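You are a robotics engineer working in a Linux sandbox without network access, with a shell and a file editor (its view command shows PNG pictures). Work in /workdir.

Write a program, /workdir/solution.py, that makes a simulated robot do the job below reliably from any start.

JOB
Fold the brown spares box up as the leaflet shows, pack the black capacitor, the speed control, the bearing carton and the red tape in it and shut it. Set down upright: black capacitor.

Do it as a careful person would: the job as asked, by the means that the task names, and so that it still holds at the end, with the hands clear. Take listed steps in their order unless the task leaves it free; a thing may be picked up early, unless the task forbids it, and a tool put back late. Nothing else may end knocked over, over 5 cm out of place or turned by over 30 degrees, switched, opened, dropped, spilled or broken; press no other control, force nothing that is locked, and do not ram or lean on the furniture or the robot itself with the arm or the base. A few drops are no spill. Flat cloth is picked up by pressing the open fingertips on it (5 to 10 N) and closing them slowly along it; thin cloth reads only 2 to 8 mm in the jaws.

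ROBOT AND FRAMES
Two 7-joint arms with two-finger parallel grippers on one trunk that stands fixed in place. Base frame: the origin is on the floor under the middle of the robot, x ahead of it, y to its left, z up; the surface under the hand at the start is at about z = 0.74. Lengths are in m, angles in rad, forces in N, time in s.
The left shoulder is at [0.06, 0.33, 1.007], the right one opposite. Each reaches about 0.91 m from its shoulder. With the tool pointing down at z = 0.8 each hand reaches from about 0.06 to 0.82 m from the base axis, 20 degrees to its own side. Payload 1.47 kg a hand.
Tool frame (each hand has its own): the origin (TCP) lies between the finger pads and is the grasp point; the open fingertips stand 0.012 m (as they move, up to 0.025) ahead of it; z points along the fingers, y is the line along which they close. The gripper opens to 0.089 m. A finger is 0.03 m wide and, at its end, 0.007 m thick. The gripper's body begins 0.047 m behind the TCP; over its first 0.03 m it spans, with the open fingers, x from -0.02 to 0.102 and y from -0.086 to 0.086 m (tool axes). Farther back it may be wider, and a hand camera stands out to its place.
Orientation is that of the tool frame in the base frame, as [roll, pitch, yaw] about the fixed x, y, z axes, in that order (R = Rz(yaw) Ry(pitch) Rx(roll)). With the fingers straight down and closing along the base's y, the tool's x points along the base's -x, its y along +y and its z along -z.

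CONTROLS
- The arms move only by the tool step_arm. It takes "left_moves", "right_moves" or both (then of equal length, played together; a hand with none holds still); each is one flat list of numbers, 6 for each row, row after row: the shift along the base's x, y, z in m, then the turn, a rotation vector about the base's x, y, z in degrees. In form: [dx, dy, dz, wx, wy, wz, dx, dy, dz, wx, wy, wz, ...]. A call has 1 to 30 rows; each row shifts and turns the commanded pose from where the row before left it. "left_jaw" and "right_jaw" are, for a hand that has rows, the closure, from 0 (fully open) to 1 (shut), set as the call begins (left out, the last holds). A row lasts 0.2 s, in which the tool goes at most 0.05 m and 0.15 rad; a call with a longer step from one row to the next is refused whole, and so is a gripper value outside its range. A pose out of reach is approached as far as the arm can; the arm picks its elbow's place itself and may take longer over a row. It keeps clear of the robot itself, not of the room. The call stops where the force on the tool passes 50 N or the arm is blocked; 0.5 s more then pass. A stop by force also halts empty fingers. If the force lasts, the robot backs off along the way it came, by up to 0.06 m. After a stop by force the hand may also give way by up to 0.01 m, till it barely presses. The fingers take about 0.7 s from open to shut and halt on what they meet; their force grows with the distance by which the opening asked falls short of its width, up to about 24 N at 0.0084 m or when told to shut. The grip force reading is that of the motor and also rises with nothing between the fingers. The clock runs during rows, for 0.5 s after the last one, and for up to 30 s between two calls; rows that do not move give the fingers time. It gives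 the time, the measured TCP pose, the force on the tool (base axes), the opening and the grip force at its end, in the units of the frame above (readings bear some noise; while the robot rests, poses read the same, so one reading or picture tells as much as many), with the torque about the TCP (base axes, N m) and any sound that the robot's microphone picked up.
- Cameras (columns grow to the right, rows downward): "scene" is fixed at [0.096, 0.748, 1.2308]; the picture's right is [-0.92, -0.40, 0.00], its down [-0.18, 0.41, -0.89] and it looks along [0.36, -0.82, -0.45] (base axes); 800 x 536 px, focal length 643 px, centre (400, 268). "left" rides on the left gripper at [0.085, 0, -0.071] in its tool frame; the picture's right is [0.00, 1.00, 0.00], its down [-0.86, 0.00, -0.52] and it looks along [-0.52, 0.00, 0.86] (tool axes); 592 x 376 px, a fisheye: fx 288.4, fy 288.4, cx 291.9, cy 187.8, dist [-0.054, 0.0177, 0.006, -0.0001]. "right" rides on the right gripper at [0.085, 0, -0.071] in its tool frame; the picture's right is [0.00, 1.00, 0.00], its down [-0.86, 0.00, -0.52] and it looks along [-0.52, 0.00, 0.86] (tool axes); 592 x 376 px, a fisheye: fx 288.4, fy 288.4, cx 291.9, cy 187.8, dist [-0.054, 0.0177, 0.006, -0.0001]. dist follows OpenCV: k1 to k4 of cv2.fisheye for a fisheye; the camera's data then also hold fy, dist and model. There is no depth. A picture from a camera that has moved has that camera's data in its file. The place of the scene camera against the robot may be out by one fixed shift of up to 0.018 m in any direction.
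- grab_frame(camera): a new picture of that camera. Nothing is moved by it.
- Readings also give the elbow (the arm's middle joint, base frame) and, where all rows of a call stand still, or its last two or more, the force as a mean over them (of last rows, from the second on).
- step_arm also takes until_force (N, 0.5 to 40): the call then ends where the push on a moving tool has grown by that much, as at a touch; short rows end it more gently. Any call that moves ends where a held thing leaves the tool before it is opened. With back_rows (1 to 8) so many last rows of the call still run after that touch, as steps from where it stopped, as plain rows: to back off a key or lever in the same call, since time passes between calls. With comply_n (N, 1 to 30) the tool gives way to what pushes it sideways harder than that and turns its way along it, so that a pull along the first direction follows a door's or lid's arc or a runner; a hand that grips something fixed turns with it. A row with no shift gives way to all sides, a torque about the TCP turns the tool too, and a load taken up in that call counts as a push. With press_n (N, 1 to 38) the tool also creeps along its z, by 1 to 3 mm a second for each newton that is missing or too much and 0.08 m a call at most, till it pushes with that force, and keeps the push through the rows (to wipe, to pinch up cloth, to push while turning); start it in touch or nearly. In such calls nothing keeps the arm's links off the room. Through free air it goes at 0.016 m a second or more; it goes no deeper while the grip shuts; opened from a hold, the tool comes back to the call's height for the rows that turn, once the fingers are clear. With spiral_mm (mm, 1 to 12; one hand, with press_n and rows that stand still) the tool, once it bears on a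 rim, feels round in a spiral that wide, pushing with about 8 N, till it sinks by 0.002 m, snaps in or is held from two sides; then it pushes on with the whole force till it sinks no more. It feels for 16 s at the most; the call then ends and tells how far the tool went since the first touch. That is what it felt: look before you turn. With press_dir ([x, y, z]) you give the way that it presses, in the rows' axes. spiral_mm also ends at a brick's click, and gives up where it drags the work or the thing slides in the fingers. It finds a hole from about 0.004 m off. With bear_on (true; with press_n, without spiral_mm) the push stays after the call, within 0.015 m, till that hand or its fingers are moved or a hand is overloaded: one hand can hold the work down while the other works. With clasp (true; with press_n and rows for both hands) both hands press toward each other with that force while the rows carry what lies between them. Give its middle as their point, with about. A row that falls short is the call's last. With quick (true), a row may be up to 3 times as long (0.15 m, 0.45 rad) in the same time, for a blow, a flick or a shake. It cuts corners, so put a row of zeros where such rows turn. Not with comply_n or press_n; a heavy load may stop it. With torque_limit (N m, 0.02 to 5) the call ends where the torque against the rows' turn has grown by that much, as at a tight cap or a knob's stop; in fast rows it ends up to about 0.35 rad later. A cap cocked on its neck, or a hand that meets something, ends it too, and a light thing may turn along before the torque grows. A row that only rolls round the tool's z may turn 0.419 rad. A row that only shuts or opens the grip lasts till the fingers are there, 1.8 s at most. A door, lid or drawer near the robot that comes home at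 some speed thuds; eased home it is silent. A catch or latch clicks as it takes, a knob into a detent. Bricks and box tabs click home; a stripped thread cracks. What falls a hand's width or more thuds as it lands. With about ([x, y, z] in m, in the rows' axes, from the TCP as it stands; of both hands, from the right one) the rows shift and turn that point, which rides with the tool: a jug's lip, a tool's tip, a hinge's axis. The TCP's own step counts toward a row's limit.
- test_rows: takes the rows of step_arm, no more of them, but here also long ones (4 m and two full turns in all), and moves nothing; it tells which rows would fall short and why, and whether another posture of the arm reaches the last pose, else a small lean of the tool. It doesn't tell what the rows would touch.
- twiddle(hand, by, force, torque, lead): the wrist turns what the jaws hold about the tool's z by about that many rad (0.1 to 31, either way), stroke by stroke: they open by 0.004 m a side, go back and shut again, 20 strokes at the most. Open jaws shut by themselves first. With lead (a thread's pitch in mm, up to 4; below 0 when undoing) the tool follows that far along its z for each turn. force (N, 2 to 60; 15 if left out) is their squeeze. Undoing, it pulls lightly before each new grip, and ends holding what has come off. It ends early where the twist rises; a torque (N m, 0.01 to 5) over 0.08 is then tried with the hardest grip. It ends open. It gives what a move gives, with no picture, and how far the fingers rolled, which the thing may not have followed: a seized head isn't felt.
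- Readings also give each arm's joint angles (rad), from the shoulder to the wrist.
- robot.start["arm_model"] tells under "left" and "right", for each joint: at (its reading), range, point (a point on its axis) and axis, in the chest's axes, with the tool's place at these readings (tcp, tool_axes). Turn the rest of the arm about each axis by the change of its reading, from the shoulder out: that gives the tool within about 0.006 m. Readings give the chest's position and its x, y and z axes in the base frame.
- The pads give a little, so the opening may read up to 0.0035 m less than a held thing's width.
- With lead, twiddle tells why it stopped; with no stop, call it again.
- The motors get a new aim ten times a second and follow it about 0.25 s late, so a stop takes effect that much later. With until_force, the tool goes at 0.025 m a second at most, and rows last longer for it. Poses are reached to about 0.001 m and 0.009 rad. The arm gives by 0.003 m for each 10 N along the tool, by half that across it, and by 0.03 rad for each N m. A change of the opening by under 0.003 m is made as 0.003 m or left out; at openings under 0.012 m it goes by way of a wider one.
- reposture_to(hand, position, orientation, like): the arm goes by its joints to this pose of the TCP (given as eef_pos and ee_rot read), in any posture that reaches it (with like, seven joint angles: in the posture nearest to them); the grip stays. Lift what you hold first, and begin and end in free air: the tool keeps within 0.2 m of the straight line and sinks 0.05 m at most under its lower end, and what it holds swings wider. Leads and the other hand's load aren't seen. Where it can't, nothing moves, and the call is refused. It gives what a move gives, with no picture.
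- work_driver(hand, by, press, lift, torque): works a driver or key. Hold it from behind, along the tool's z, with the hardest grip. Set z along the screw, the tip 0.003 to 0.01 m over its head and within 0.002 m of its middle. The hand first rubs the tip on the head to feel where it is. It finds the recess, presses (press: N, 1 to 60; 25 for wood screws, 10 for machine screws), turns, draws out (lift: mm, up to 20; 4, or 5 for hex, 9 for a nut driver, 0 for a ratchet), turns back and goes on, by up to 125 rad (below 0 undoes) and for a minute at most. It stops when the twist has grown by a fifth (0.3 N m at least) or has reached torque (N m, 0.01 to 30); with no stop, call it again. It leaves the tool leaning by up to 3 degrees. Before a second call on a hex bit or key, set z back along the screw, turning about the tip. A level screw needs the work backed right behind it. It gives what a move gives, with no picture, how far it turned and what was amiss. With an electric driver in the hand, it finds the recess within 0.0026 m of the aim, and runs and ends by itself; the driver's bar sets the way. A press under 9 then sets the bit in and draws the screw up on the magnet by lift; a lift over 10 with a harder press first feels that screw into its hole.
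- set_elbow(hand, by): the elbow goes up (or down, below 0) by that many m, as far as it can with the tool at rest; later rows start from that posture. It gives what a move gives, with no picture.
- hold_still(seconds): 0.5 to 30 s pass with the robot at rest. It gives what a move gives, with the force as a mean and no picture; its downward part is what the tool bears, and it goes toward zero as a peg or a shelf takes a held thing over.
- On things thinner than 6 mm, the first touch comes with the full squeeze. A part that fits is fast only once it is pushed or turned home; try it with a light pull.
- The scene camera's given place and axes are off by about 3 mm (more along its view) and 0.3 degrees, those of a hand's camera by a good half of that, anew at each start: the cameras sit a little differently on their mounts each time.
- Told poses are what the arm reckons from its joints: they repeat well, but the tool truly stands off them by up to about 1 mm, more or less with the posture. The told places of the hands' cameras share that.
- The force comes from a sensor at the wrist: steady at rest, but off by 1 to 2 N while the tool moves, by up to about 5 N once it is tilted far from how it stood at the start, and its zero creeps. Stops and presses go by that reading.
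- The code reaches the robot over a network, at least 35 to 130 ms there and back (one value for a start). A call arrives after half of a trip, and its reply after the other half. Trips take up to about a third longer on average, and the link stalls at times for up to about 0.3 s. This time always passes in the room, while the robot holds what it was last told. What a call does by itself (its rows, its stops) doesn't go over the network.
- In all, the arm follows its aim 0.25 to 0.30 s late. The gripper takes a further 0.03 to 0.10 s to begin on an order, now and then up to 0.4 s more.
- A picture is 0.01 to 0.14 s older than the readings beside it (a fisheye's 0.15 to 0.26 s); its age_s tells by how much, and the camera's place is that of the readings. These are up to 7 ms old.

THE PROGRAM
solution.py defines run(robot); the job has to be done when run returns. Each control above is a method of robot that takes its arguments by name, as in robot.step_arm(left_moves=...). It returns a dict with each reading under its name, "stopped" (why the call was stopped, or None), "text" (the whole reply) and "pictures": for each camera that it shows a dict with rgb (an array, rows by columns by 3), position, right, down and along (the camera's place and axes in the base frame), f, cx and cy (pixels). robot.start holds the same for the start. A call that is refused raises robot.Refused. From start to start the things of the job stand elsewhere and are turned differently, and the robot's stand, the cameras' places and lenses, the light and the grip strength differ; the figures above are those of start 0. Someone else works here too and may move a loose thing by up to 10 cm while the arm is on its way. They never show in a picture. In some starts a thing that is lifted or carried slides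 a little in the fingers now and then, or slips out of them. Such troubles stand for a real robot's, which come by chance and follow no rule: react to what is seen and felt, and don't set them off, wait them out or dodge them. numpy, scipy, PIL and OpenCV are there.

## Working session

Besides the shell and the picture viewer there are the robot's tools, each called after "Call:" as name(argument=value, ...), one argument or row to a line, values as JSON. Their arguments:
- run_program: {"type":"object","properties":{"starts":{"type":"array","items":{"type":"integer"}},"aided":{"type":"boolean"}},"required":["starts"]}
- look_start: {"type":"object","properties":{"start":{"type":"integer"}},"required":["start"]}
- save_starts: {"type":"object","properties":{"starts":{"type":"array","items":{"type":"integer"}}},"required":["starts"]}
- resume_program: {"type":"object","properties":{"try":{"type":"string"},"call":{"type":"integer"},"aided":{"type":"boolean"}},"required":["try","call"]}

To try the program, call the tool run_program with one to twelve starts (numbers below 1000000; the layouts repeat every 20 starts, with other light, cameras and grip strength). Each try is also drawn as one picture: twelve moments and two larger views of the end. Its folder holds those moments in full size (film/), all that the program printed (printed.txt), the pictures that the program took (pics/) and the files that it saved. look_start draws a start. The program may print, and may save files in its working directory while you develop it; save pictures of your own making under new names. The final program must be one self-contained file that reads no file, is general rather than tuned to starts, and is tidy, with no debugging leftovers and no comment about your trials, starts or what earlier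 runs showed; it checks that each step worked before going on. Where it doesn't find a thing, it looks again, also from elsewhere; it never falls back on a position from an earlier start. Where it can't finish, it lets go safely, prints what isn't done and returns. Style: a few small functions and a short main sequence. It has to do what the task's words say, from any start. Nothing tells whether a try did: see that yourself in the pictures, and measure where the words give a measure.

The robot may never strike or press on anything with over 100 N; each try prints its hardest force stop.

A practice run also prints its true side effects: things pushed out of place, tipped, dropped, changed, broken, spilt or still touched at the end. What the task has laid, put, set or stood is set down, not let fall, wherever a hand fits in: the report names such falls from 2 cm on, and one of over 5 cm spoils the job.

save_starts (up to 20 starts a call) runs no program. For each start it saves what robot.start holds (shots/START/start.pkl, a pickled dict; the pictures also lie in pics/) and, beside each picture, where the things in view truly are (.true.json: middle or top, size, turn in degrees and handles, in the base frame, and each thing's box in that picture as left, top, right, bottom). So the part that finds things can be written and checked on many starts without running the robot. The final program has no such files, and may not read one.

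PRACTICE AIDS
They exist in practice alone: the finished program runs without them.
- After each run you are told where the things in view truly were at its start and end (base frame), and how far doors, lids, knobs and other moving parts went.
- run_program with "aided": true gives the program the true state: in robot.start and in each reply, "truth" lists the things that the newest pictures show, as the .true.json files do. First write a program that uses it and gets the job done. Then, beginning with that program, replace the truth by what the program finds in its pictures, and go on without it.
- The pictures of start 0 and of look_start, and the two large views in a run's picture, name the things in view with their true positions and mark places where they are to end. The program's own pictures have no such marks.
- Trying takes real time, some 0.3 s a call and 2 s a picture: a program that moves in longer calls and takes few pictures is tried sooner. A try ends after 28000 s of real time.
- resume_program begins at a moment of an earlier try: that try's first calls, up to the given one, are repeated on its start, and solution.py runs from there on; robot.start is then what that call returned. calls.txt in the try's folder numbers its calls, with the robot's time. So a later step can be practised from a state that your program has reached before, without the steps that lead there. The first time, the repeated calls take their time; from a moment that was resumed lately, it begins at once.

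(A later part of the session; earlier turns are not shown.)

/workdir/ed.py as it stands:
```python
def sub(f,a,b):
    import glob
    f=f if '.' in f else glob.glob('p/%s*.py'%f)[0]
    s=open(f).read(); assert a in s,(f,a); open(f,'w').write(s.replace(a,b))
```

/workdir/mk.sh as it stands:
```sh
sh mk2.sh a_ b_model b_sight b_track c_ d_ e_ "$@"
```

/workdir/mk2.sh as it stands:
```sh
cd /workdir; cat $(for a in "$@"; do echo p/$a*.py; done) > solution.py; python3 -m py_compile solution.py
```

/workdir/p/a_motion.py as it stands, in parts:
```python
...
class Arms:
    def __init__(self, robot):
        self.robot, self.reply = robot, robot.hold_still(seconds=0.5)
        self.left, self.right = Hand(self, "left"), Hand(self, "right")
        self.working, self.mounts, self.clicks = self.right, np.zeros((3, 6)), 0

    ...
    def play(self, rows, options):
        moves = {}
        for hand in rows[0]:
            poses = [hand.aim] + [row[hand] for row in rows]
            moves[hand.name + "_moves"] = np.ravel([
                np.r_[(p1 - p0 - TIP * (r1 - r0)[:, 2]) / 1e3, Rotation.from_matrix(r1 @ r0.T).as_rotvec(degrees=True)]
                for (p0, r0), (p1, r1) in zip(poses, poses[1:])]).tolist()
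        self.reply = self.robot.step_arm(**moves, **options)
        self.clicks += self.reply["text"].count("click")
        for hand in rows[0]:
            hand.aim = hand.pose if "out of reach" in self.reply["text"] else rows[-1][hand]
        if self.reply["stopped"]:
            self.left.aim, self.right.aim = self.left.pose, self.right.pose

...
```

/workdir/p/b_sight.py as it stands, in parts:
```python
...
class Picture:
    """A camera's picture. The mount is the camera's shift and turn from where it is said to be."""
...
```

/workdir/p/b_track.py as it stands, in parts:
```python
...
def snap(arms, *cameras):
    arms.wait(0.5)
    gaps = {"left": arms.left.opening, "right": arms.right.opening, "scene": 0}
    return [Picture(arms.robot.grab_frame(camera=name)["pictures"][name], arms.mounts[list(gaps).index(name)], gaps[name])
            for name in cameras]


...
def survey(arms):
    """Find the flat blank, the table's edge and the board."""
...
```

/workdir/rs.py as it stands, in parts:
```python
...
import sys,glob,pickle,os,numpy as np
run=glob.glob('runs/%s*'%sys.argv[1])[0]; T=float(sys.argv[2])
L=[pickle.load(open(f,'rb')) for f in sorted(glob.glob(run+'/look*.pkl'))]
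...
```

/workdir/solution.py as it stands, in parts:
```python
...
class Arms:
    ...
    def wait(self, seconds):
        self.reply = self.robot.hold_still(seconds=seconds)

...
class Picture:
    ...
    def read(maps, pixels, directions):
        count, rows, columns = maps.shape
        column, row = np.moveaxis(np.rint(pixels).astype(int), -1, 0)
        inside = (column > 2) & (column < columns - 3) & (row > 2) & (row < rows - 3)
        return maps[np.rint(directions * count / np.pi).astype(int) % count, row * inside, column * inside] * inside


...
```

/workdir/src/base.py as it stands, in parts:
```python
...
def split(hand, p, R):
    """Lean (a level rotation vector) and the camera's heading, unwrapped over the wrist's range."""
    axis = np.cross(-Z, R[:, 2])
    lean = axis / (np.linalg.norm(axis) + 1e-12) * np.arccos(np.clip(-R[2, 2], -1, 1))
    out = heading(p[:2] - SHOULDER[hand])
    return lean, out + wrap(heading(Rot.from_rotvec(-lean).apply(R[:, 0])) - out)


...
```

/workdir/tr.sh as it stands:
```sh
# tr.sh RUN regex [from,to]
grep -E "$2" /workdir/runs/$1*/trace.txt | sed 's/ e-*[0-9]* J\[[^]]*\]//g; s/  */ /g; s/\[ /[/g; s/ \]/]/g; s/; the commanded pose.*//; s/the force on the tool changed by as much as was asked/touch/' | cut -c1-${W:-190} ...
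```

Call:
run_program(
  starts=[3,15],
  aided=true,
)

```text
start 3: the program ran to its end; ended at 984 s after 498 calls; force stops 0; side effects: none; picture: runs/067_start3/film.png
truly, at the start (base frame, m): brown spares box middle [0.589, 0.152, 0.741], turned 166.0 degrees; black capacitor middle [0.624, -0.295, 0.768], turned -155.0 degrees; brown spares box inside top [0.588, 0.15, 0.743], turned 166.0 degrees; speed control middle [0.58, -0.422, 0.77], turned -166.0 degrees; bearing carton middle [0.659, -0.394, 0.764], turned -152.0 degrees; red tape middle [0.546, -0.326, 0.761], turned -160.0 degrees; brown spares box right back ear middle [0.446, 0.079, 0.741], turned to 0.0 degrees (shut 90.0, open 0.0); brown spares box right side middle [0.472, 0.182, 0.741], turned to 0.0 degrees (shut 90.0, open 0.0); brown spares box back wall middle [0.563, 0.049, 0.741], turned to -0.0 degrees (shut 90.0, open 0.0); brown spares box right lid wing middle [0.43, -0.024, 0.741], turned to 0.0 degrees (shut 90.0, open 0.0); brown spares box right front ear middle [0.498, 0.286, 0.741], turned to -0.0 degrees (shut 90.0, open 0.0); brown spares box lid middle [0.538, -0.048, 0.741], turned to 0.0 degrees (shut 90.0, open 0.0); brown spares box front wall middle [0.615, 0.254, 0.741], turned to -0.0 degrees (shut 90.0, open 0.0); brown spares box wall top middle [0.622, 0.281, 0.741], turned to -0.0 degrees (shut 90.0, open 0.0); brown spares box left back ear middle [0.68, 0.02, 0.741], turned to 0.0 degrees (shut 90.0, open 0.0); brown spares box left side middle [0.706, 0.122, 0.741], turned to 0.0 degrees (shut 90.0, open 0.0)
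truly, at the end (base frame, m): brown spares box middle [0.49, 0.155, 0.741], turned -167.0 degrees; brown spares box inside top [0.491, 0.154, 0.743], turned -167.0 degrees; brown spares box wall top middle [0.472, 0.232, 0.79], turned to 86.4 degrees (shut 90.0, open 0.0); brown spares box front wall middle [0.471, 0.235, 0.766], turned to 89.4 degrees (shut 90.0, open 0.0); brown spares box inner wall middle [0.473, 0.228, 0.766], turned to 92.8 degrees (shut 90.0, open 0.0); brown spares box lid flap middle [0.474, 0.225, 0.763], turned to 89.0 degrees (shut 90.0, open 0.0); brown spares box back wall middle [0.509, 0.076, 0.766], turned to 90.5 degrees (shut 90.0, open 0.0); brown spares box lid middle [0.491, 0.151, 0.786], turned to 92.0 degrees (shut 90.0, open 0.0); brown spares box left back ear middle [0.576, 0.095, 0.766], turned to 90.0 degrees (shut 90.0, open 0.0); brown spares box left lid wing middle [0.581, 0.175, 0.768], turned to 87.8 degrees (shut 90.0, open 0.0); brown spares box left side middle [0.585, 0.178, 0.766], turned to 89.5 degrees (shut 90.0, open 0.0); brown spares box right side middle [0.396, 0.133, 0.766], turned to 89.5 degrees (shut 90.0, open 0.0); box leaflet middle [0.877, 0.027, 0.873], turned -99.0 degrees; spares board middle [0.603, -0.361, 0.746], turned -160.0 degrees
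truly, parts that move: brown spares box right back ear turns from 90 (shut) to 0 (open) degrees: 0 at the start, -7.3 to 172 on the way, 90 at the end; brown spares box right side turns from 90 (shut) to 0 (open) degrees: 0 at the start, 0 to 138.1 on the way, 89.5 at the end; brown spares box back wall turns from 90 (shut) to 0 (open) degrees: -0 at the start, -0.2 to 90.5 on the way, 90.5 at the end; brown spares box right lid wing turns from 90 (shut) to 0 (open) degrees: 0 at the start, -0.1 to 98.4 on the way, 87.8 at the end; brown spares box right front ear turns from 90 (shut) to 0 (open) degrees: -0 at the start, -7.3 to 172 on the way, 89.6 at the end; brown spares box lid turns from 90 (shut) to 0 (open) degrees: 0 at the start, -1.2 to 92 on the way, 92 at the end; brown spares box front wall turns from 90 (shut) to 0 (open) degrees: -0 at the start, -0 to 90.5 on the way, 89.4 at the end; brown spares box wall top turns from 90 (shut) to 0 (open) degrees: -0 at the start, -0 to 97.2 on the way, 86.4 at the end

start 15: the program ran to its end; ended at 969 s after 490 calls; force stops 0; side effects: none; picture: runs/067_start15/film.png
truly, at the start (base frame, m): brown spares box middle [0.467, 0.227, 0.741], turned -16.0 degrees; black capacitor middle [0.458, -0.218, 0.768], turned -157.0 degrees; brown spares box inside top [0.467, 0.229, 0.743], turned -16.0 degrees; speed control middle [0.411, -0.344, 0.77], turned -168.0 degrees; bearing carton middle [0.49, -0.317, 0.764], turned -154.0 degrees; red tape middle [0.379, -0.247, 0.761], turned -162.0 degrees; brown spares box wall top middle [0.431, 0.099, 0.741], turned to -0.0 degrees (shut 90.0, open 0.0); brown spares box front wall middle [0.438, 0.125, 0.741], turned to -0.0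 degrees (shut 90.0, open 0.0); brown spares box inner wall middle [0.423, 0.073, 0.741], turned to -0.0 degrees (shut 90.0, open 0.0); brown spares box right front ear middle [0.554, 0.091, 0.741], turned to -0.0 degrees (shut 90.0, open 0.0); brown spares box left front ear middle [0.321, 0.156, 0.741], turned to -0.0 degrees (shut 90.0, open 0.0); brown spares box right side middle [0.583, 0.195, 0.741], turned to 0.0 degrees (shut 90.0, open 0.0); brown spares box left side middle [0.35, 0.26, 0.741], turned to 0.0 degrees (shut 90.0, open 0.0); spares board middle [0.435, -0.283, 0.746], turned -162.0 degrees; brown spares box back wall middle [0.495, 0.329, 0.741], turned to -0.0 degrees (shut 90.0, open 0.0); brown spares box right back ear middle [0.611, 0.296, 0.741], turned to 0.0 degrees (shut 90.0, open 0.0)
truly, at the end (base frame, m): brown spares box middle [0.455, 0.148, 0.741], turned 19.0 degrees; brown spares box inside top [0.455, 0.149, 0.743], turned 19.0 degrees; brown spares box wall top middle [0.481, 0.073, 0.79], turned to 85.2 degrees (shut 90.0, open 0.0); brown spares box back wall middle [0.428, 0.224, 0.766], turned to 90.5 degrees (shut 90.0, open 0.0); brown spares box lid middle [0.454, 0.152, 0.786], turned to 92.0 degrees (shut 90.0, open 0.0); brown spares box front wall middle [0.482, 0.07, 0.766], turned to 89.4 degrees (shut 90.0, open 0.0); brown spares box inner wall middle [0.48, 0.077, 0.766], turned to 93.9 degrees (shut 90.0, open 0.0); brown spares box lid flap middle [0.479, 0.08, 0.763], turned to 88.5 degrees (shut 90.0, open 0.0); brown spares box right lid wing middle [0.542, 0.18, 0.768], turned to 87.8 degrees (shut 90.0, open 0.0); brown spares box right side middle [0.547, 0.18, 0.766], turned to 89.5 degrees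 (shut 90.0, open 0.0); brown spares box left side middle [0.364, 0.115, 0.766], turned to 89.5 degrees (shut 90.0, open 0.0); box leaflet middle [0.765, -0.068, 0.873], turned -110.0 degrees; spares board middle [0.435, -0.283, 0.746], turned -162.0 degrees
truly, parts that move: brown spares box wall top turns from 90 (shut) to 0 (open) degrees: -0 at the start, -0 to 98.2 on the way, 85.2 at the end; brown spares box front wall turns from 90 (shut) to 0 (open) degrees: -0 at the start, -0 to 90.7 on the way, 89.4 at the end; brown spares box inner wall turns from 90 (shut) to 0 (open) degrees: -0 at the start, -0 to 105.9 on the way, 93.9 at the end; brown spares box right front ear turns from 90 (shut) to 0 (open) degrees: -0 at the start, -13.6 to 172 on the way, 89.6 at the end; brown spares box left front ear turns from 90 (shut) to 0 (open) degrees: -0 at the start, -9.2 to 172 on the way, 89.6 at the end; brown spares box right side turns from 90 (shut) to 0 (open) degrees: 0 at the start, -0.1 to 141.1 on the way, 89.5 at the end; brown spares box left side turns from 90 (shut) to 0 (open) degrees: 0 at the start, 0 to 139 on the way, 89.5 at the end; brown spares box back wall turns from 90 (shut) to 0 (open) degrees: -0 at the start, -0.4 to 90.5 on the way, 90.5 at the end
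```

```bash
cd /workdir; for r in 067_start3 067_start15; do W=150 sh tr.sh $r 'press_lid'; done
```

```text
954 press_lid_shut:1144 l [460.4 276.4 149.9] F[-0.4 -0.1 -0.8] g0.0 
956 press_lid_shut:1144 l [459. 276.2 56.4] F[-0.5 -0.1 -0.8] g0.0 
957 press_lid_shut:1145 l [470.9 236. 57.7] F[-0.3 0.1 -0.4] g0.0 
959 press_lid_shut:1146 r [486.4 168.5 170.] F[-0.7 1.1 1.1] g0.0 
960 press_lid_shut:1146 r [486.8 167.1 105.1] F[-1. 0.8 1.6] g0.0 
963 press_lid_shut:1147 r [483.7 179.4 72.8] F[-2. -0.6 5.] g0.0 BW90 FL101 LID78
964 press_lid_shut:1149 l [458.7 287.2 57.7] F[-0.6 -0.2 -0.6] g0.0 (r F[-1 0 4]) FL97
967 press_lid_shut:1150 r [482.6 180.8 47.1] F[-1. 1.3 4.6] g0.0 stopped in row 8 (right hand): touch
978 press_lid_shut:1152 r [483.1 179.4 70.6] F[-1. 1. 1.2] g0.0 RS90
939 press_lid_shut:1144 r [496.4 29.4 150.2] F[0.6 -0.1 -0.2] g0.0 
940 press_lid_shut:1144 r [496.1 30.9 57.7] F[0.4 0.6 -0.4] g0.0 
942 press_lid_shut:1145 r [482.3 70.1 57.] F[0.3 0. -0.4] g0.0 
944 press_lid_shut:1146 l [460.1 136.5 170.8] F[0.3 -0.1 0.2] g0.0 
945 press_lid_shut:1146 l [459.8 135.8 102.9] F[0.3 -0.2 0.6] g0.0 
947 press_lid_shut:1147 l [464.2 124.2 73.8] F[0.5 0.1 4.1] g0.0 BW90 FL106 LID77
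948 press_lid_shut:1149 r [499.2 20.3 56.7] F[0.2 0.3 -0.6] g0.0 (l F[1 0 3]) FL97
951 press_lid_shut:1150 l [464.3 123.5 47.6] F[0.1 0.1 2.8] g0.0 stopped in row 8 (left hand): touch
963 press_lid_shut:1152 l [463.2 125.1 70.8] F[0.3 0.2 -0.1] g0.0 
```

```bash
cd /workdir && python3 - <<'E'
from ed import sub
sub('c_','arms.wait(1.5)','arms.wait(1)')
E
sh mk.sh && wc -l solution.py && (python3 -m pyflakes solution.py 2>&1 | head; python3 - <<'E'
import ast,re
s=open('solution.py').read(); t=ast.parse(s)
names=[n.name for n in ast.walk(t) if isinstance(n,(ast.FunctionDef,ast.ClassDef))]+[x.id for n in t.body if isinstance(n,ast.Assign) for x in ast.walk(n.targets[0]) if isinstance(x,ast.Name)]
print([n for n in names if len(re.findall(r'\b%s\b'%n,s))<2], max(map(len,s.split('\n'))), re.findall(r'open\(|pickle|truth',s))
E
)
```

```text
1312 solution.py
python3.13: No module named pyflakes
[] 136 []
```

Call:
run_program(
  starts=[100,222,347,458,566,674],
)

```text
start 100: the program ran to its end; ended at 962 s after 492 calls; force stops 0; side effects: none; picture: runs/068_start100/film.png
truly, at the start (base frame, m): brown spares box middle [0.479, 0.177, 0.741], turned 152.0 degrees; black capacitor middle [0.409, -0.301, 0.768], turned -50.0 degrees; brown spares box inside top [0.478, 0.176, 0.743], turned 152.0 degrees; speed control middle [0.543, -0.309, 0.77], turned -61.0 degrees; bearing carton middle [0.494, -0.24, 0.764], turned -47.0 degrees; red tape middle [0.46, -0.368, 0.761], turned -55.0 degrees; brown spares box back wall middle [0.429, 0.084, 0.741], turned to -0.0 degrees (shut 90.0, open 0.0); spares board middle [0.478, -0.303, 0.746], turned -55.0 degrees; brown spares box left back ear middle [0.536, 0.028, 0.741], turned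 to 0.0 degrees (shut 90.0, open 0.0); brown spares box lid middle [0.382, -0.005, 0.741], turned to -0.0 degrees (shut 90.0, open 0.0); brown spares box left side middle [0.585, 0.12, 0.741], turned to 0.0 degrees (shut 90.0, open 0.0); brown spares box right back ear middle [0.323, 0.141, 0.741], turned to 0.0 degrees (shut 90.0, open 0.0); brown spares box left lid wing middle [0.478, -0.06, 0.741], turned to 0.0 degrees (shut 90.0, open 0.0); brown spares box right side middle [0.372, 0.234, 0.741], turned to 0.0 degrees (shut 90.0, open 0.0); brown spares box right lid wing middle [0.283, 0.044, 0.741], turned to 0.0 degrees (shut 90.0, open 0.0); brown spares box front wall middle [0.529, 0.27, 0.741], turned to -0.0 degrees (shut 90.0, open 0.0)
truly, at the end (base frame, m): brown spares box middle [0.461, 0.158, 0.741], turned -166.0 degrees; brown spares box inside top [0.462, 0.156, 0.743], turned -166.0 degrees; brown spares box wall top middle [0.443, 0.234, 0.79], turned to 88.0 degrees (shut 90.0, open 0.0); brown spares box front wall middle [0.442, 0.237, 0.766], turned to 89.4 degrees (shut 90.0, open 0.0); brown spares box inner wall middle [0.444, 0.23, 0.766], turned to 91.1 degrees (shut 90.0, open 0.0); brown spares box lid flap middle [0.445, 0.225, 0.763], turned to 94.6 degrees (shut 90.0, open 0.0); brown spares box back wall middle [0.48, 0.079, 0.766], turned to 90.6 degrees (shut 90.0, open 0.0); brown spares box lid middle [0.462, 0.153, 0.786], turned to 91.9 degrees (shut 90.0, open 0.0); brown spares box left lid wing middle [0.552, 0.177, 0.768], turned to 87.8 degrees (shut 90.0, open 0.0); brown spares box left side middle [0.555, 0.181, 0.766], turned to 89.6 degrees (shut 90.0, open 0.0); brown spares box right lid wing middle [0.372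, 0.134, 0.768], turned to 87.8 degrees (shut 90.0, open 0.0); brown spares box right side middle [0.367, 0.135, 0.766], turned to 89.6 degrees (shut 90.0, open 0.0); box leaflet middle [0.795, 0.01, 0.873], turned -84.0 degrees; spares board middle [0.478, -0.303, 0.746], turned -55.0 degrees
truly, parts that move: brown spares box back wall turns from 90 (shut) to 0 (open) degrees: -0 at the start, -0.4 to 90.6 on the way, 90.6 at the end; brown spares box left back ear turns from 90 (shut) to 0 (open) degrees: 0 at the start, -14.8 to 172 on the way, 93 at the end; brown spares box lid turns from 90 (shut) to 0 (open) degrees: -0 at the start, -1 to 91.9 on the way, 91.9 at the end; brown spares box left side turns from 90 (shut) to 0 (open) degrees: 0 at the start, -0.1 to 141.6 on the way, 89.6 at the end; brown spares box right back ear turns from 90 (shut) to 0 (open) degrees: 0 at the start, -9.3 to 172 on the way, 92.8 at the end; brown spares box left lid wing turns from 90 (shut) to 0 (open) degrees: 0 at the start, -0.2 to 100.3 on the way, 87.8 at the end; brown spares box right side turns from 90 (shut) to 0 (open) degrees: 0 at the start, 0 to 139 on the way, 89.6 at the end; brown spares box right lid wing turns from 90 (shut) to 0 (open) degrees: 0 at the start, -0.1 to 98.8 on the way, 87.8 at the end

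start 222: the program ran to its end; ended at 1169 s after 604 calls; force stops 0; side effects: none; picture: runs/068_start222/film.png
truly, at the start (base frame, m): brown spares box middle [0.598, 0.137, 0.741], turned 153.0 degrees; black capacitor middle [0.52, -0.281, 0.768], turned -58.0 degrees; brown spares box inside top [0.597, 0.136, 0.743], turned 153.0 degrees; speed control middle [0.652, -0.307, 0.77], turned -69.0 degrees; bearing carton middle [0.613, -0.233, 0.764], turned -55.0 degrees; red tape middle [0.561, -0.354, 0.761], turned -63.0 degrees; brown spares box right lid wing middle [0.405, 0.0, 0.741], turned to 0.0 degrees (shut 90.0, open 0.0); brown spares box right back ear middle [0.443, 0.097, 0.741], turned to 0.0 degrees (shut 90.0, open 0.0); brown spares box lid flap middle [0.462, -0.133, 0.741], turned to 0.0 degrees (shut 90.0, open 0.0); brown spares box lid middle [0.505, -0.047, 0.741], turned to -0.0 degrees (shut 90.0, open 0.0); brown spares box back wall middle [0.55, 0.043, 0.741], turned to -0.0 degrees (shut 90.0, open 0.0); brown spares box right side middle [0.49, 0.191, 0.741], turned to 0.0 degrees (shut 90.0, open 0.0); spares board middle [0.588, -0.293, 0.746], turned -63.0 degrees; brown spares box left lid wing middle [0.602, -0.099, 0.741], turned to 0.0 degrees (shut 90.0, open 0.0); brown spares box left back ear middle [0.658, -0.011, 0.741], turned to 0.0 degrees (shut 90.0, open 0.0); brown spares box right front ear middle [0.538, 0.287, 0.741], turned to -0.0 degrees (shut 90.0, open 0.0)
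truly, at the end (base frame, m): brown spares box middle [0.542, 0.153, 0.741], turned -166.0 degrees; brown spares box inside top [0.542, 0.152, 0.743], turned -166.0 degrees; brown spares box wall top middle [0.524, 0.23, 0.79], turned to 84.8 degrees (shut 90.0, open 0.0); brown spares box front wall middle [0.523, 0.233, 0.766], turned to 89.4 degrees (shut 90.0, open 0.0); brown spares box inner wall middle [0.525, 0.226, 0.767], turned to 94.3 degrees (shut 90.0, open 0.0); brown spares box lid flap middle [0.526, 0.221, 0.763], turned to 94.5 degrees (shut 90.0, open 0.0); brown spares box back wall middle [0.561, 0.074, 0.766], turned to 90.6 degrees (shut 90.0, open 0.0); brown spares box lid middle [0.543, 0.149, 0.786], turned to 92.0 degrees (shut 90.0, open 0.0); brown spares box left lid wing middle [0.633, 0.173, 0.768], turned to 87.8 degrees (shut 90.0, open 0.0); brown spares box left side middle [0.636, 0.176, 0.766], turned to 89.6 degrees (shut 90.0, open 0.0); brown spares box right side middle [0.448, 0.131, 0.766], turned to 89.6 degrees (shut 90.0, open 0.0); spares board middle [0.588, -0.293, 0.746], turned -63.0 degrees; box leaflet middle [0.907, 0.044, 0.873], turned -106.0 degrees
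truly, parts that move: brown spares box right lid wing turns from 90 (shut) to 0 (open) degrees: 0 at the start, 0 to 99.1 on the way, 87.8 at the end; brown spares box right back ear turns from 90 (shut) to 0 (open) degrees: 0 at the start, -8.2 to 172 on the way, 92.6 at the end; brown spares box lid flap turns from 90 (shut) to 0 (open) degrees: 0 at the start, -0.8 to 172 on the way, 94.5 at the end; brown spares box lid turns from 90 (shut) to 0 (open) degrees: -0 at the start, -1.6 to 92 on the way, 92 at the end; brown spares box back wall turns from 90 (shut) to 0 (open) degrees: -0 at the start, -0.2 to 90.6 on the way, 90.6 at the end; brown spares box right side turns from 90 (shut) to 0 (open) degrees: 0 at the start, 0 to 138.5 on the way, 89.6 at the end; brown spares box left lid wing turns from 90 (shut) to 0 (open) degrees: 0 at the start, -0.2 to 98.6 on the way, 87.8 at the end; brown spares box left back ear turns from 90 (shut) to 0 (open) degrees: 0 at the start, -12 to 172 on the way, 92.5 at the end
pack: stopped in row 8 (right hand): the held thing left the tool; the commanded pose is now the measured one
pack: no hold on the black capacitor

start 347: the program ran to its end; ended at 1118 s after 555 calls; force stops 0; side effects: none; picture: runs/068_start347/film.png
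truly, at the start (base frame, m): brown spares box middle [0.52, 0.246, 0.741], turned -4.0 degrees; black capacitor middle [0.687, -0.162, 0.768], turned -180.0 degrees; brown spares box inside top [0.52, 0.248, 0.743], turned -4.0 degrees; speed control middle [0.595, -0.26, 0.77], turned 169.0 degrees; bearing carton middle [0.679, -0.267, 0.764], turned -177.0 degrees; red tape middle [0.603, -0.158, 0.761], turned 175.0 degrees; brown spares box front wall middle [0.512, 0.141, 0.741], turned to -0.0 degrees (shut 90.0, open 0.0); brown spares box wall top middle [0.51, 0.113, 0.741], turned to -0.0 degrees (shut 90.0, open 0.0); brown spares box left front ear middle [0.392, 0.148, 0.741], turned to -0.0 degrees (shut 90.0, open 0.0); brown spares box inner wall middle [0.509, 0.087, 0.741], turned to -0.0 degrees (shut 90.0, open 0.0); brown spares box left side middle [0.4, 0.255, 0.741], turned to 0.0 degrees (shut 90.0, open 0.0); brown spares box right front ear middle [0.633, 0.13, 0.741], turned to -0.0 degrees (shut 90.0, open 0.0); brown spares box right side middle [0.64, 0.238, 0.741], turned to 0.0 degrees (shut 90.0, open 0.0); brown spares box back wall middle [0.527, 0.352, 0.741], turned to -0.0 degrees (shut 90.0, open 0.0); brown spares box left back ear middle [0.407, 0.36, 0.741], turned to 0.0 degrees (shut 90.0, open 0.0); brown spares box right back ear middle [0.648, 0.343, 0.741], turned to 0.0 degrees (shut 90.0, open 0.0)
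truly, at the end (base frame, m): brown spares box middle [0.493, 0.15, 0.741], turned 14.0 degrees; brown spares box inside top [0.493, 0.152, 0.743], turned 14.0 degrees; brown spares box wall top middle [0.512, 0.074, 0.79], turned to 85.2 degrees (shut 90.0, open 0.0); brown spares box back wall middle [0.474, 0.229, 0.766], turned to 90.5 degrees (shut 90.0, open 0.0); brown spares box lid middle [0.492, 0.155, 0.786], turned to 92.0 degrees (shut 90.0, open 0.0); brown spares box front wall middle [0.512, 0.071, 0.766], turned to 89.4 degrees (shut 90.0, open 0.0); brown spares box inner wall middle [0.511, 0.078, 0.766], turned to 94.0 degrees (shut 90.0, open 0.0); brown spares box lid flap middle [0.509, 0.083, 0.763], turned to 94.6 degrees (shut 90.0, open 0.0); brown spares box right lid wing middle [0.583, 0.174, 0.768], turned to 87.8 degrees (shut 90.0, open 0.0); brown spares box right side middle [0.587, 0.173, 0.766], turned to 89.5 degrees (shut 90.0, open 0.0); brown spares box left lid wing middle [0.402, 0.131, 0.768], turned to 87.8 degrees (shut 90.0, open 0.0); brown spares box left side middle [0.399, 0.128, 0.766], turned to 89.5 degrees (shut 90.0, open 0.0); spares board middle [0.641, -0.213, 0.746], turned 175.0 degrees
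truly, parts that move: brown spares box front wall turns from 90 (shut) to 0 (open) degrees: -0 at the start, -0 to 90.7 on the way, 89.4 at the end; brown spares box wall top turns from 90 (shut) to 0 (open) degrees: -0 at the start, -0 to 98 on the way, 85.2 at the end; brown spares box left front ear turns from 90 (shut) to 0 (open) degrees: -0 at the start, -12.2 to 172 on the way, 89.6 at the end; brown spares box inner wall turns from 90 (shut) to 0 (open) degrees: -0 at the start, -0 to 108.5 on the way, 94 at the end; brown spares box left side turns from 90 (shut) to 0 (open) degrees: 0 at the start, 0 to 140.4 on the way, 89.5 at the end; brown spares box right front ear turns from 90 (shut) to 0 (open) degrees: -0 at the start, -10.5 to 172 on the way, 89.6 at the end; brown spares box right side turns from 90 (shut) to 0 (open) degrees: 0 at the start, -0.1 to 139.6 on the way, 89.5 at the end; brown spares box back wall turns from 90 (shut) to 0 (open) degrees: -0 at the start, -0.1 to 90.5 on the way, 90.5 at the end
pack: the speed control is no longer where it was

start 458: the program ran to its end; ended at 1020 s after 520 calls; force stops 0; side effects: none; picture: runs/068_start458/film.png
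truly, at the start (base frame, m): brown spares box middle [0.608, 0.299, 0.741], turned 142.0 degrees; black capacitor middle [0.64, -0.281, 0.768], turned 102.0 degrees; brown spares box inside top [0.607, 0.298, 0.743], turned 142.0 degrees; speed control middle [0.526, -0.21, 0.77], turned 91.0 degrees; bearing carton middle [0.535, -0.293, 0.764], turned 105.0 degrees; red tape middle [0.627, -0.198, 0.761], turned 97.0 degrees; brown spares box lid middle [0.482, 0.136, 0.741], turned to -0.0 degrees (shut 90.0, open 0.0); brown spares box lid flap middle [0.423, 0.06, 0.741], turned to 0.0 degrees (shut 90.0, open 0.0); brown spares box right lid wing middle [0.393, 0.202, 0.741], turned to 0.0 degrees (shut 90.0, open 0.0); brown spares box back wall middle [0.544, 0.216, 0.741], turned to -0.0 degrees (shut 90.0, open 0.0); brown spares box left lid wing middle [0.567, 0.066, 0.741], turned to 0.0 degrees (shut 90.0, open 0.0); brown spares box right back ear middle [0.449, 0.29, 0.741], turned to 0.0 degrees (shut 90.0, open 0.0); spares board middle [0.58, -0.246, 0.746], turned 97.0 degrees; brown spares box left back ear middle [0.639, 0.143, 0.741], turned to 0.0 degrees (shut 90.0, open 0.0); brown spares box right side middle [0.513, 0.373, 0.741], turned to 0.0 degrees (shut 90.0, open 0.0); brown spares box left side middle [0.704, 0.226, 0.741], turned to 0.0 degrees (shut 90.0, open 0.0)
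truly, at the end (base frame, m): brown spares box middle [0.495, 0.154, 0.741], turned -165.0 degrees; brown spares box inside top [0.495, 0.153, 0.743], turned -165.0 degrees; brown spares box wall top middle [0.474, 0.23, 0.79], turned to 86.5 degrees (shut 90.0, open 0.0); brown spares box front wall middle [0.473, 0.233, 0.766], turned to 89.4 degrees (shut 90.0, open 0.0); brown spares box inner wall middle [0.475, 0.227, 0.766], turned to 92.6 degrees (shut 90.0, open 0.0); brown spares box lid flap middle [0.477, 0.221, 0.763], turned to 94.9 degrees (shut 90.0, open 0.0); brown spares box back wall middle [0.516, 0.076, 0.766], turned to 90.6 degrees (shut 90.0, open 0.0); brown spares box lid middle [0.496, 0.15, 0.786], turned to 92.0 degrees (shut 90.0, open 0.0); brown spares box left lid wing middle [0.585, 0.177, 0.768], turned to 87.8 degrees (shut 90.0, open 0.0); brown spares box left back ear middle [0.582, 0.099, 0.766], turned to 93.3 degrees (shut 90.0, open 0.0); brown spares box left side middle [0.588, 0.18, 0.766], turned to 89.6 degrees (shut 90.0, open 0.0); brown spares box right side middle [0.401, 0.129, 0.766], turned to 89.6 degrees (shut 90.0, open 0.0); spares board middle [0.58, -0.246, 0.746], turned 97.0 degrees
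truly, parts that move: brown spares box lid turns from 90 (shut) to 0 (open) degrees: -0 at the start, -1.1 to 92 on the way, 92 at the end; brown spares box lid flap turns from 90 (shut) to 0 (open) degrees: 0 at the start, -0.5 to 172 on the way, 94.9 at the end; brown spares box right lid wing turns from 90 (shut) to 0 (open) degrees: 0 at the start, -0.6 to 98.1 on the way, 87.8 at the end; brown spares box back wall turns from 90 (shut) to 0 (open) degrees: -0 at the start, -0.1 to 90.6 on the way, 90.6 at the end; brown spares box left lid wing turns from 90 (shut) to 0 (open) degrees: 0 at the start, 0 to 97.2 on the way, 87.8 at the end; brown spares box right back ear turns from 90 (shut) to 0 (open) degrees: 0 at the start, -10.5 to 172 on the way, 93.1 at the end; brown spares box left back ear turns from 90 (shut) to 0 (open) degrees: 0 at the start, -11.6 to 172 on the way, 93.3 at the end; brown spares box right side turns from 90 (shut) to 0 (open) degrees: 0 at the start, 0 to 139.6 on the way, 89.6 at the end

start 566: the program ran to its end; ended at 1041 s after 537 calls; force stops 0; side effects: none; picture: runs/068_start566/film.png
truly, at the start (base frame, m): brown spares box middle [0.601, 0.2, 0.741], turned -156.0 degrees; black capacitor middle [0.569, -0.375, 0.768], turned -13.0 degrees; brown spares box inside top [0.601, 0.198, 0.743], turned -156.0 degrees; speed control middle [0.681, -0.302, 0.77], turned -24.0 degrees; bearing carton middle [0.602, -0.275, 0.764], turned -10.0 degrees; red tape middle [0.65, -0.398, 0.761], turned -18.0 degrees; brown spares box right side middle [0.491, 0.15, 0.741], turned to 0.0 degrees (shut 90.0, open 0.0); brown spares box right front ear middle [0.447, 0.248, 0.741], turned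 to -0.0 degrees (shut 90.0, open 0.0); brown spares box right back ear middle [0.534, 0.055, 0.741], turned to 0.0 degrees (shut 90.0, open 0.0); spares board middle [0.626, -0.336, 0.746], turned -18.0 degrees; brown spares box front wall middle [0.557, 0.296, 0.741], turned to -0.0 degrees (shut 90.0, open 0.0); brown spares box back wall middle [0.644, 0.103, 0.741], turned to -0.0 degrees (shut 90.0, open 0.0); brown spares box wall top middle [0.546, 0.321, 0.741], turned to -0.0 degrees (shut 90.0, open 0.0); brown spares box right lid wing middle [0.586, -0.036, 0.741], turned to 0.0 degrees (shut 90.0, open 0.0); brown spares box inner wall middle [0.535, 0.346, 0.741], turned to 0.0 degrees (shut 90.0, open 0.0); brown spares box lid middle [0.685, 0.012, 0.741], turned to 0.0 degrees (shut 90.0, open 0.0)
truly, at the end (base frame, m): brown spares box middle [0.542, 0.154, 0.741], turned -167.0 degrees; brown spares box inside top [0.542, 0.153, 0.743], turned -167.0 degrees; brown spares box wall top middle [0.524, 0.231, 0.79], turned to 85.1 degrees (shut 90.0, open 0.0); brown spares box front wall middle [0.523, 0.234, 0.766], turned to 89.4 degrees (shut 90.0, open 0.0); brown spares box inner wall middle [0.525, 0.227, 0.766], turned to 94.0 degrees (shut 90.0, open 0.0); brown spares box lid flap middle [0.526, 0.221, 0.763], turned to 95.4 degrees (shut 90.0, open 0.0); brown spares box lid middle [0.543, 0.15, 0.786], turned to 92.0 degrees (shut 90.0, open 0.0); brown spares box back wall middle [0.56, 0.075, 0.766], turned to 90.5 degrees (shut 90.0, open 0.0); brown spares box left lid wing middle [0.633, 0.173, 0.768], turned to 87.8 degrees (shut 90.0, open 0.0); brown spares box left side middle [0.636, 0.176, 0.766], turned to 89.6 degrees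 (shut 90.0, open 0.0); brown spares box left back ear middle [0.627, 0.095, 0.766], turned to 92.1 degrees (shut 90.0, open 0.0); brown spares box right lid wing middle [0.452, 0.131, 0.768], turned to 87.8 degrees (shut 90.0, open 0.0); brown spares box right side middle [0.448, 0.132, 0.766], turned to 89.5 degrees (shut 90.0, open 0.0); spares board middle [0.626, -0.336, 0.746], turned -18.0 degrees
truly, parts that move: brown spares box right side turns from 90 (shut) to 0 (open) degrees: 0 at the start, 0 to 136.9 on the way, 89.5 at the end; brown spares box right front ear turns from 90 (shut) to 0 (open) degrees: -0 at the start, -5 to 172 on the way, 89.6 at the end; brown spares box right back ear turns from 90 (shut) to 0 (open) degrees: 0 at the start, -5 to 172 on the way, 92.1 at the end; brown spares box front wall turns from 90 (shut) to 0 (open) degrees: -0 at the start, -0 to 90.7 on the way, 89.4 at the end; brown spares box back wall turns from 90 (shut) to 0 (open) degrees: -0 at the start, -0.5 to 90.6 on the way, 90.5 at the end; brown spares box wall top turns from 90 (shut) to 0 (open) degrees: -0 at the start, -0 to 98 on the way, 85.1 at the end; brown spares box right lid wing turns from 90 (shut) to 0 (open) degrees: 0 at the start, -0.2 to 98 on the way, 87.8 at the end; brown spares box inner wall turns from 90 (shut) to 0 (open) degrees: 0 at the start, 0 to 108.2 on the way, 94 at the end
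pack: no room for the fingers beside the speed control
pack: stopped in row 6 (right hand): the held thing left the tool; the commanded pose is now the measured one

start 674: the program ran to its end; ended at 984 s after 500 calls; force stops 0; side effects: none; picture: runs/068_start674/film.png
truly, at the start (base frame, m): brown spares box middle [0.367, 0.205, 0.741], turned 174.0 degrees; black capacitor middle [0.504, -0.224, 0.768], turned -159.0 degrees; brown spares box inside top [0.367, 0.203, 0.743], turned 174.0 degrees; speed control middle [0.452, -0.348, 0.77], turned -170.0 degrees; bearing carton middle [0.533, -0.325, 0.764], turned -156.0 degrees; red tape middle [0.424, -0.25, 0.761], turned -164.0 degrees; spares board middle [0.479, -0.288, 0.746], turned -164.0 degrees; brown spares box left back ear middle [0.476, 0.088, 0.741], turned to 0.0 degrees (shut 90.0, open 0.0); brown spares box left lid wing middle [0.456, -0.014, 0.741], turned to 0.0 degrees (shut 90.0, open 0.0); brown spares box back wall middle [0.356, 0.1, 0.741], turned to -0.0 degrees (shut 90.0, open 0.0); brown spares box lid middle [0.347, 0.0, 0.741], turned to 0.0 degrees (shut 90.0, open 0.0); brown spares box left side middle [0.487, 0.193, 0.741], turned to 0.0 degrees (shut 90.0, open 0.0); box leaflet middle [0.726, 0.055, 0.873], turned -89.0 degrees; brown spares box lid flap middle [0.337, -0.096, 0.741], turned to 0.0 degrees (shut 90.0, open 0.0); brown spares box right back ear middle [0.237, 0.112, 0.741], turned to 0.0 degrees (shut 90.0, open 0.0); brown spares box right lid wing middle [0.236, 0.008, 0.741], turned to 0.0 degrees (shut 90.0, open 0.0)
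truly, at the end (base frame, m): brown spares box middle [0.46, 0.155, 0.741], turned -166.0 degrees; brown spares box inside top [0.461, 0.153, 0.743], turned -166.0 degrees; brown spares box wall top middle [0.442, 0.231, 0.79], turned to 85.5 degrees (shut 90.0, open 0.0); brown spares box front wall middle [0.441, 0.234, 0.766], turned to 89.4 degrees (shut 90.0, open 0.0); brown spares box inner wall middle [0.443, 0.227, 0.766], turned to 93.6 degrees (shut 90.0, open 0.0); brown spares box lid flap middle [0.444, 0.222, 0.763], turned to 94.9 degrees (shut 90.0, open 0.0); brown spares box back wall middle [0.479, 0.075, 0.766], turned to 90.6 degrees (shut 90.0, open 0.0); brown spares box lid middle [0.461, 0.15, 0.786], turned to 91.9 degrees (shut 90.0, open 0.0); brown spares box left lid wing middle [0.551, 0.174, 0.768], turned to 87.8 degrees (shut 90.0, open 0.0); brown spares box left side middle [0.554, 0.177, 0.766], turned to 89.7 degrees (shut 90.0, open 0.0); brown spares box right lid wing middle [0.371, 0.131, 0.768], turned to 87.8 degrees (shut 90.0, open 0.0); brown spares box right side middle [0.366, 0.132, 0.766], turned to 89.6 degrees (shut 90.0, open 0.0); box leaflet middle [0.747, 0.048, 0.873], turned -93.0 degrees; spares board middle [0.479, -0.288, 0.746], turned -164.0 degrees
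truly, parts that move: brown spares box left back ear turns from 90 (shut) to 0 (open) degrees: 0 at the start, -12 to 172 on the way, 94.6 at the end; brown spares box left lid wing turns from 90 (shut) to 0 (open) degrees: 0 at the start, -0.5 to 99 on the way, 87.8 at the end; brown spares box back wall turns from 90 (shut) to 0 (open) degrees: -0 at the start, -0.1 to 90.7 on the way, 90.6 at the end; brown spares box lid turns from 90 (shut) to 0 (open) degrees: 0 at the start, -1 to 91.9 on the way, 91.9 at the end; brown spares box left side turns from 90 (shut) to 0 (open) degrees: 0 at the start, -0.1 to 140.3 on the way, 89.7 at the end; brown spares box lid flap turns from 90 (shut) to 0 (open) degrees: 0 at the start, -0.3 to 172 on the way, 94.9 at the end; brown spares box right back ear turns from 90 (shut) to 0 (open) degrees: 0 at the start, -11.4 to 172 on the way, 93.1 at the end; brown spares box right lid wing turns from 90 (shut) to 0 (open) degrees: 0 at the start, 0 to 99.6 on the way, 87.8 at the end
pack: no hold on the red tape
```

```bash
cd /workdir; cp solution.py final_v1.py; ls runs/068_start222/pics | tail -22 | tr '\n' ' '; ls runs/068_start222/pics | wc -l; cat > inside.py <<'E'
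"""inside.py RUN : crop of the tray in the last pictures before the lid is lowered"""
import sys,glob,json,cv2,numpy as np
out=[]
for r in sorted(glob.glob('runs/%s*'%sys.argv[1])):
    row=[]
    for cam in ('left','right'):
        f=sorted(glob.glob(r+'/pics/*_%s.png'%cam))[-3]
        im=cv2.imread(f)[0:260,130:460]; row.append(im)
    im=np.hstack(row); cv2.putText(im,r.split('start')[1],(5,20),0,.7,(0,255,0),2); out.append(im)
if len(out)%2: out.append(out[-1]*0)
cv2.imwrite('v/inside_%s.png'%sys.argv[1],np.vstack([np.hstack(out[i:i+2]) for i in range(0,len(out),2)]))
E
python3 inside.py 068
```

```text
608_right.json 608_right.png 609_scene.json 609_scene.png 619_left.json 619_left.png 620_right.json 620_right.png 621_scene.json 621_scene.png 632_left.json 632_left.png 633_right.json 633_right.png 634_scene.json 634_scene.png 648_left.json 648_left.png 649_right.json 649_right.png 650_scene.json 650_scene.png 262
```

View /workdir/v/inside_068.png

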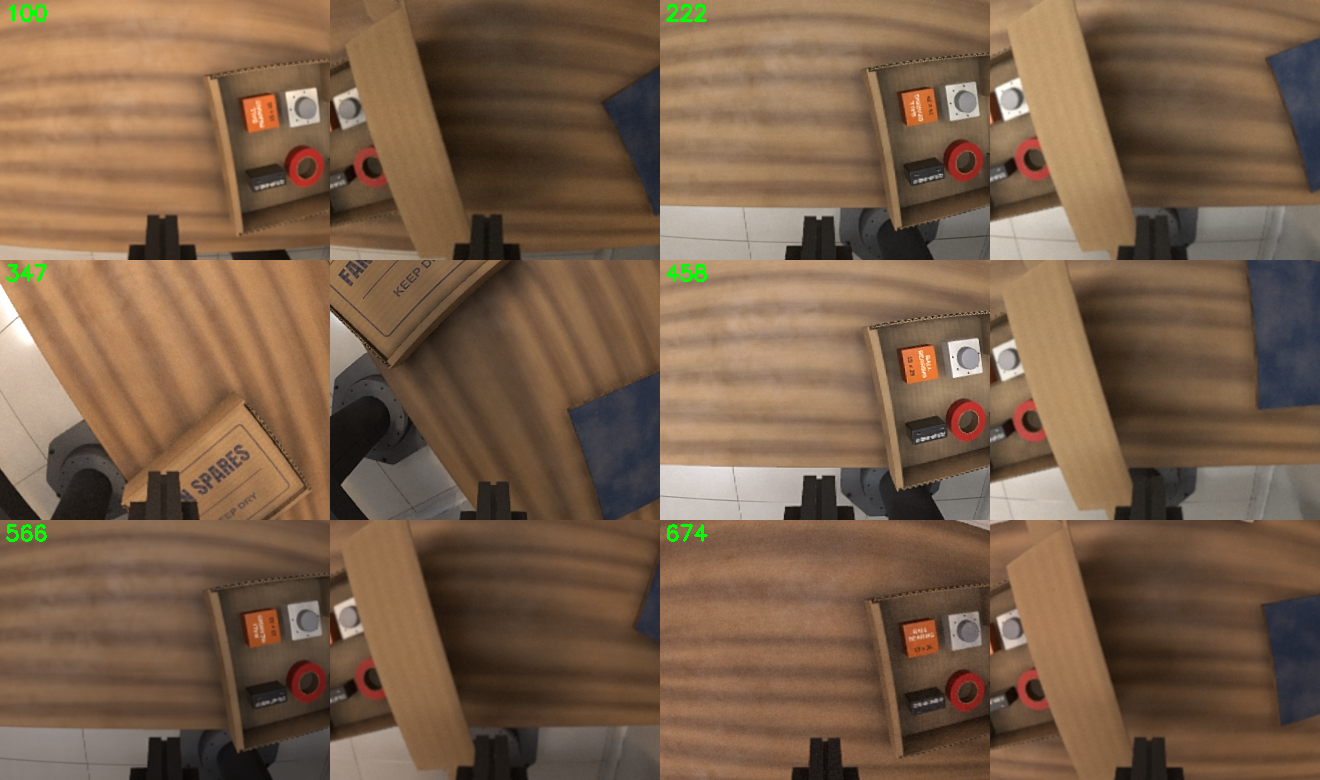

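```bash
cd /workdir && ls runs/068_start347/pics | grep png | tail -22 | tr '\n' ' '; tail -75 runs/068_start347/calls.txt | awk '{print $1,$2,$4}' | tr '\n' ';' | sed 's/step_arm/s/g;s/grab_frame/G/g;s/hold_still/h/g'; cat runs/068_start347/printed.txt; cat vre.py | head -30
```

```text
505_scene.png 521_left.png 522_right.png 523_scene.png 534_left.png 535_right.png 536_scene.png 550_left.png 551_right.png 552_scene.png 556_left.png 557_right.png 571_left.png 572_right.png 573_scene.png 577_left.png 578_right.png 592_left.png 593_right.png 594_scene.png 598_left.png 599_right.png 481 945.7 s;482 947.7 s;483 950.7 s;484 955.9 s;485 957.5 s;486 959.7 s;487 961.5 s;488 967.1 s;489 968.2 h;490 968.3 G;491 968.4 G;492 968.5 G;493 975.8 s;494 977.4 s;495 979.1 s;496 980.7 s;497 982.2 s;498 984.8 s;499 986.1 s;500 988.7 s;501 999.3 h;502 1000.5 s;503 1002.3 s;504 1005.7 s;505 1006.8 h;506 1006.9 G;507 1007.0 G;508 1007.1 G;509 1011.1 s;510 1013.5 s;511 1014.6 h;512 1014.7 G;513 1014.8 G;514 1025.0 s;515 1027.4 s;516 1029.0 s;517 1031.8 s;518 1033.2 s;519 1035.4 s;520 1036.8 s;521 1039.3 s;522 1049.9 h;523 1051.1 s;524 1052.9 s;525 1056.3 s;526 1057.4 h;527 1057.5 G;528 1057.7 G;529 1057.8 G;530 1063.0 s;531 1065.4 s;532 1066.5 h;533 1066.6 G;534 1066.7 G;535 1077.8 s;536 1079.6 s;537 1081.4 s;538 1084.1 s;539 1085.6 s;540 1088.0 s;541 1089.2 s;542 1091.7 s;543 1102.3 h;544 1103.5 s;545 1104.5 s;546 1107.8 s;547 1108.9 h;548 1109.0 G;549 1109.1 G;550 1109.2 G;551 1114.4 s;552 1116.8 s;553 1117.9 h;554 1118.0 G;555 1118.1 G;pack: the speed control is no longer where it was
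"""Replay the saved looks of a run offline: vre.py RUN [neg] [look numbers to draw]"""
exec(open("vt.py").read())
from types import SimpleNamespace as NS
CAM=["left","right","scene"]
def allpics(d): return [Picture(p,d["mounts"][CAM.index(p["cam"])],(d["open"]+[0])[CAM.index(p["cam"])]) for p in d["pics"]]
def ab(k): return "".join(w[0] for w in k.split()) if " " in k else k[:2]
def mkbox(st):
    box=Box(NS(left=0,right=1),st["place"],st["edge"]); box.angles=dict(st["angles"]); box.board=Thing("board",st["board"],(170,200,12)); return box
def replay(run,neg=False,show=()):
    L=ds.looks(run); T={}; prev=None; ims=[]
    for k,d in enumerate(L):
        T.update(d["truth"]); st=d["state"]; T=d["truth"] if "brown spares box" in d["truth"] else T
        if len(d["pics"])!=3 or not st: continue
        use,prev=(prev if neg else d),d
        if show and k not in show or neg and not st["expect"]: continue
        box=mkbox(st); P=allpics(use); t=time.time()
        globals()["look"]=lambda arms,x,y,roll=0: [] if roll else P
        try: good=look_at_box(None,box,st["expect"])
        except Trouble as e: good=e
        v=np.r_[box.place,list(box.angles.values())]; ta=true_angles(T,box.lid_side); fit=Fit(BoxShape(),P)
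        print(k,d["tag"][-8:],good,"%.1fs"%(time.time()-t),box.place-true_place(T) if T else box.place,"%.2f"%fit.share(v),*["%s%.0f/%.0f"%(ab(n),box.angles[n],st["angles"][n] if neg else ta.get(n,-1)) for n in st["expect"]])
        if show: ims+=[cv2.resize(i,(1184,520)) for i in draw(fit,v)]
    if ims: ds.sheet(ims,3,scale=.53)
if __name__=="__main__": replay(sys.argv[1],"neg" in sys.argv,[int(a) for a in sys.argv[2:] if a!="neg"])
```

```bash
cd /workdir && cat vt.py; cat runs/068_start347/pics/550_left.json | tr -d ' \n' | cut -c1-500; echo; ls runs/068_start347/pics | grep png | head -22 | tr '\n' ' '; cat > vfin.py <<'E'
"""vfin.py RUN... : replay calibration and the last looks of a try from its pics/"""
exec(open("vt.py").read())
import glob,json
from types import SimpleNamespace as NS
CAM=["left","right","scene"]
def groups(run,mounts):
    F=sorted(glob.glob(glob.glob('runs/%s*'%run)[0]+'/pics/*.png')); G=[]
    for f in F:
        n,c=f.split('/')[-1][:-4].split('_')
        if int(n)==0: continue
        if not G or int(n)!=last+1: G.append([])
        last=int(n); G[-1].append((f,c))
    load=lambda g:[Picture(json.load(open(f[:-3]+'json'))|dict(rgb=cv2.imread(f)[...,::-1]),mounts[CAM.index(c)],0) for f,c in g]
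    return [g for g in G if len(g)>1],load
def setup(run):
    arms=NS(left=NS(straighten=lambda p:0,view=lambda *a:0),mounts=np.zeros((3,6))); arms.right=arms.left
    G,load=groups(run,arms.mounts); it=iter(G)
    globals()["look"]=lambda *a: load(next(it))
    box=survey(arms)
    return arms,box,G,load
if __name__=="__main__":
    arms,box,G,load=setup(sys.argv[1]); print(arms.mounts, box.place)
    import pickle; pickle.dump(arms.mounts,open('/tmp/m_%s.pkl'%sys.argv[1],'wb'))
E
python3 vfin.py 068_start347
```

```text
import numpy as np, cv2, ds, sys, time, glob
np.set_printoptions(suppress=True, precision=1, linewidth=200)
src="".join(open(f).read() for n in ("a_motion","b_model","b_sight","b_t") for f in glob.glob("p/%s*.py"%n))
import os

if os.environ.get("D"): src=src.replace("            found.append((fit.share","            print('   ',name,size,values,'%.2f %.2f'%(fit.share(values),fit.overlap(values,colour)))\n            found.append((fit.share")
src=src.replace("    return max(found, key=lambda candidate: candidate[0])[1]","    MERIT[:]=sorted([f[0] for f in found[1:]]+[0,0])[::-1][:2]\n    return max(found, key=lambda candidate: candidate[0])[1]"); MERIT=[]
exec(compile(src,"sol","exec"))
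d=open("p/dev_truth.py").read(); exec(d[d.index("def true_place"):d.index("def survey")] if "def survey" in d else d[d.index("def true_place"):d.index("# end of helpers")])
def pics(d,mounts=None):
    return [Picture(p,(mounts or {}).get(p["cam"],np.zeros(6)),d["open"][p["cam"]=="right"]) for p in d["pics"] if p["cam"]!="scene"]
def draw(fit,values,k=2):
    out=[]
    for p,(px,dr,w) in zip(fit.pictures,fit.traces(values)):
        im=cv2.resize(p.data["rgb"][:260],None,fx=k,fy=k,interpolation=cv2.INTER_CUBIC)
        e=p.read(p.edges,px,dr)
        for q,ww,ee in zip(px,w,e):
            if ww>0: cv2.circle(im,tuple(np.rint(((q+.5)*k-.5)*8).astype(int)),8,(0,255,0) if ee>.5 else (255,0,255),-1,cv2.LINE_AA,3)
        out.append(im)
    return out
{"position":[0.5662,0.299,1.0854],"right":[-0.0023,-1.0,0.0027],"down":[-0.9171,0.0031,0.3985],"along":[-0.3985,-0.0016,-0.9171],"f":288.4,"cx":291.9,"cy":187.8,"fy":288.4,"dist":[-0.054,0.0177,0.006,-0.0001],"model":"fisheye","age_s":0.234}

000_left.png 000_right.png 000_scene.png 011_left.png 013_right.png 014_scene.png 019_left.png 020_right.png 021_scene.png 026_left.png 027_right.png 028_scene.png 033_left.png 034_right.png 039_left.png 040_right.png 045_left.png 046_right.png 047_scene.png 061_left.png 062_right.png 063_scene.png [[-0.3  0.8  3.5 -0.  -0.1 -0.1]
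 [ 0.1 -1.8  2.4  0.2 -0.1 -0.1]
 [-1.4  9.2  2.5  0.3  0.1  0.1]] [519.9 244.3  85.9]
```

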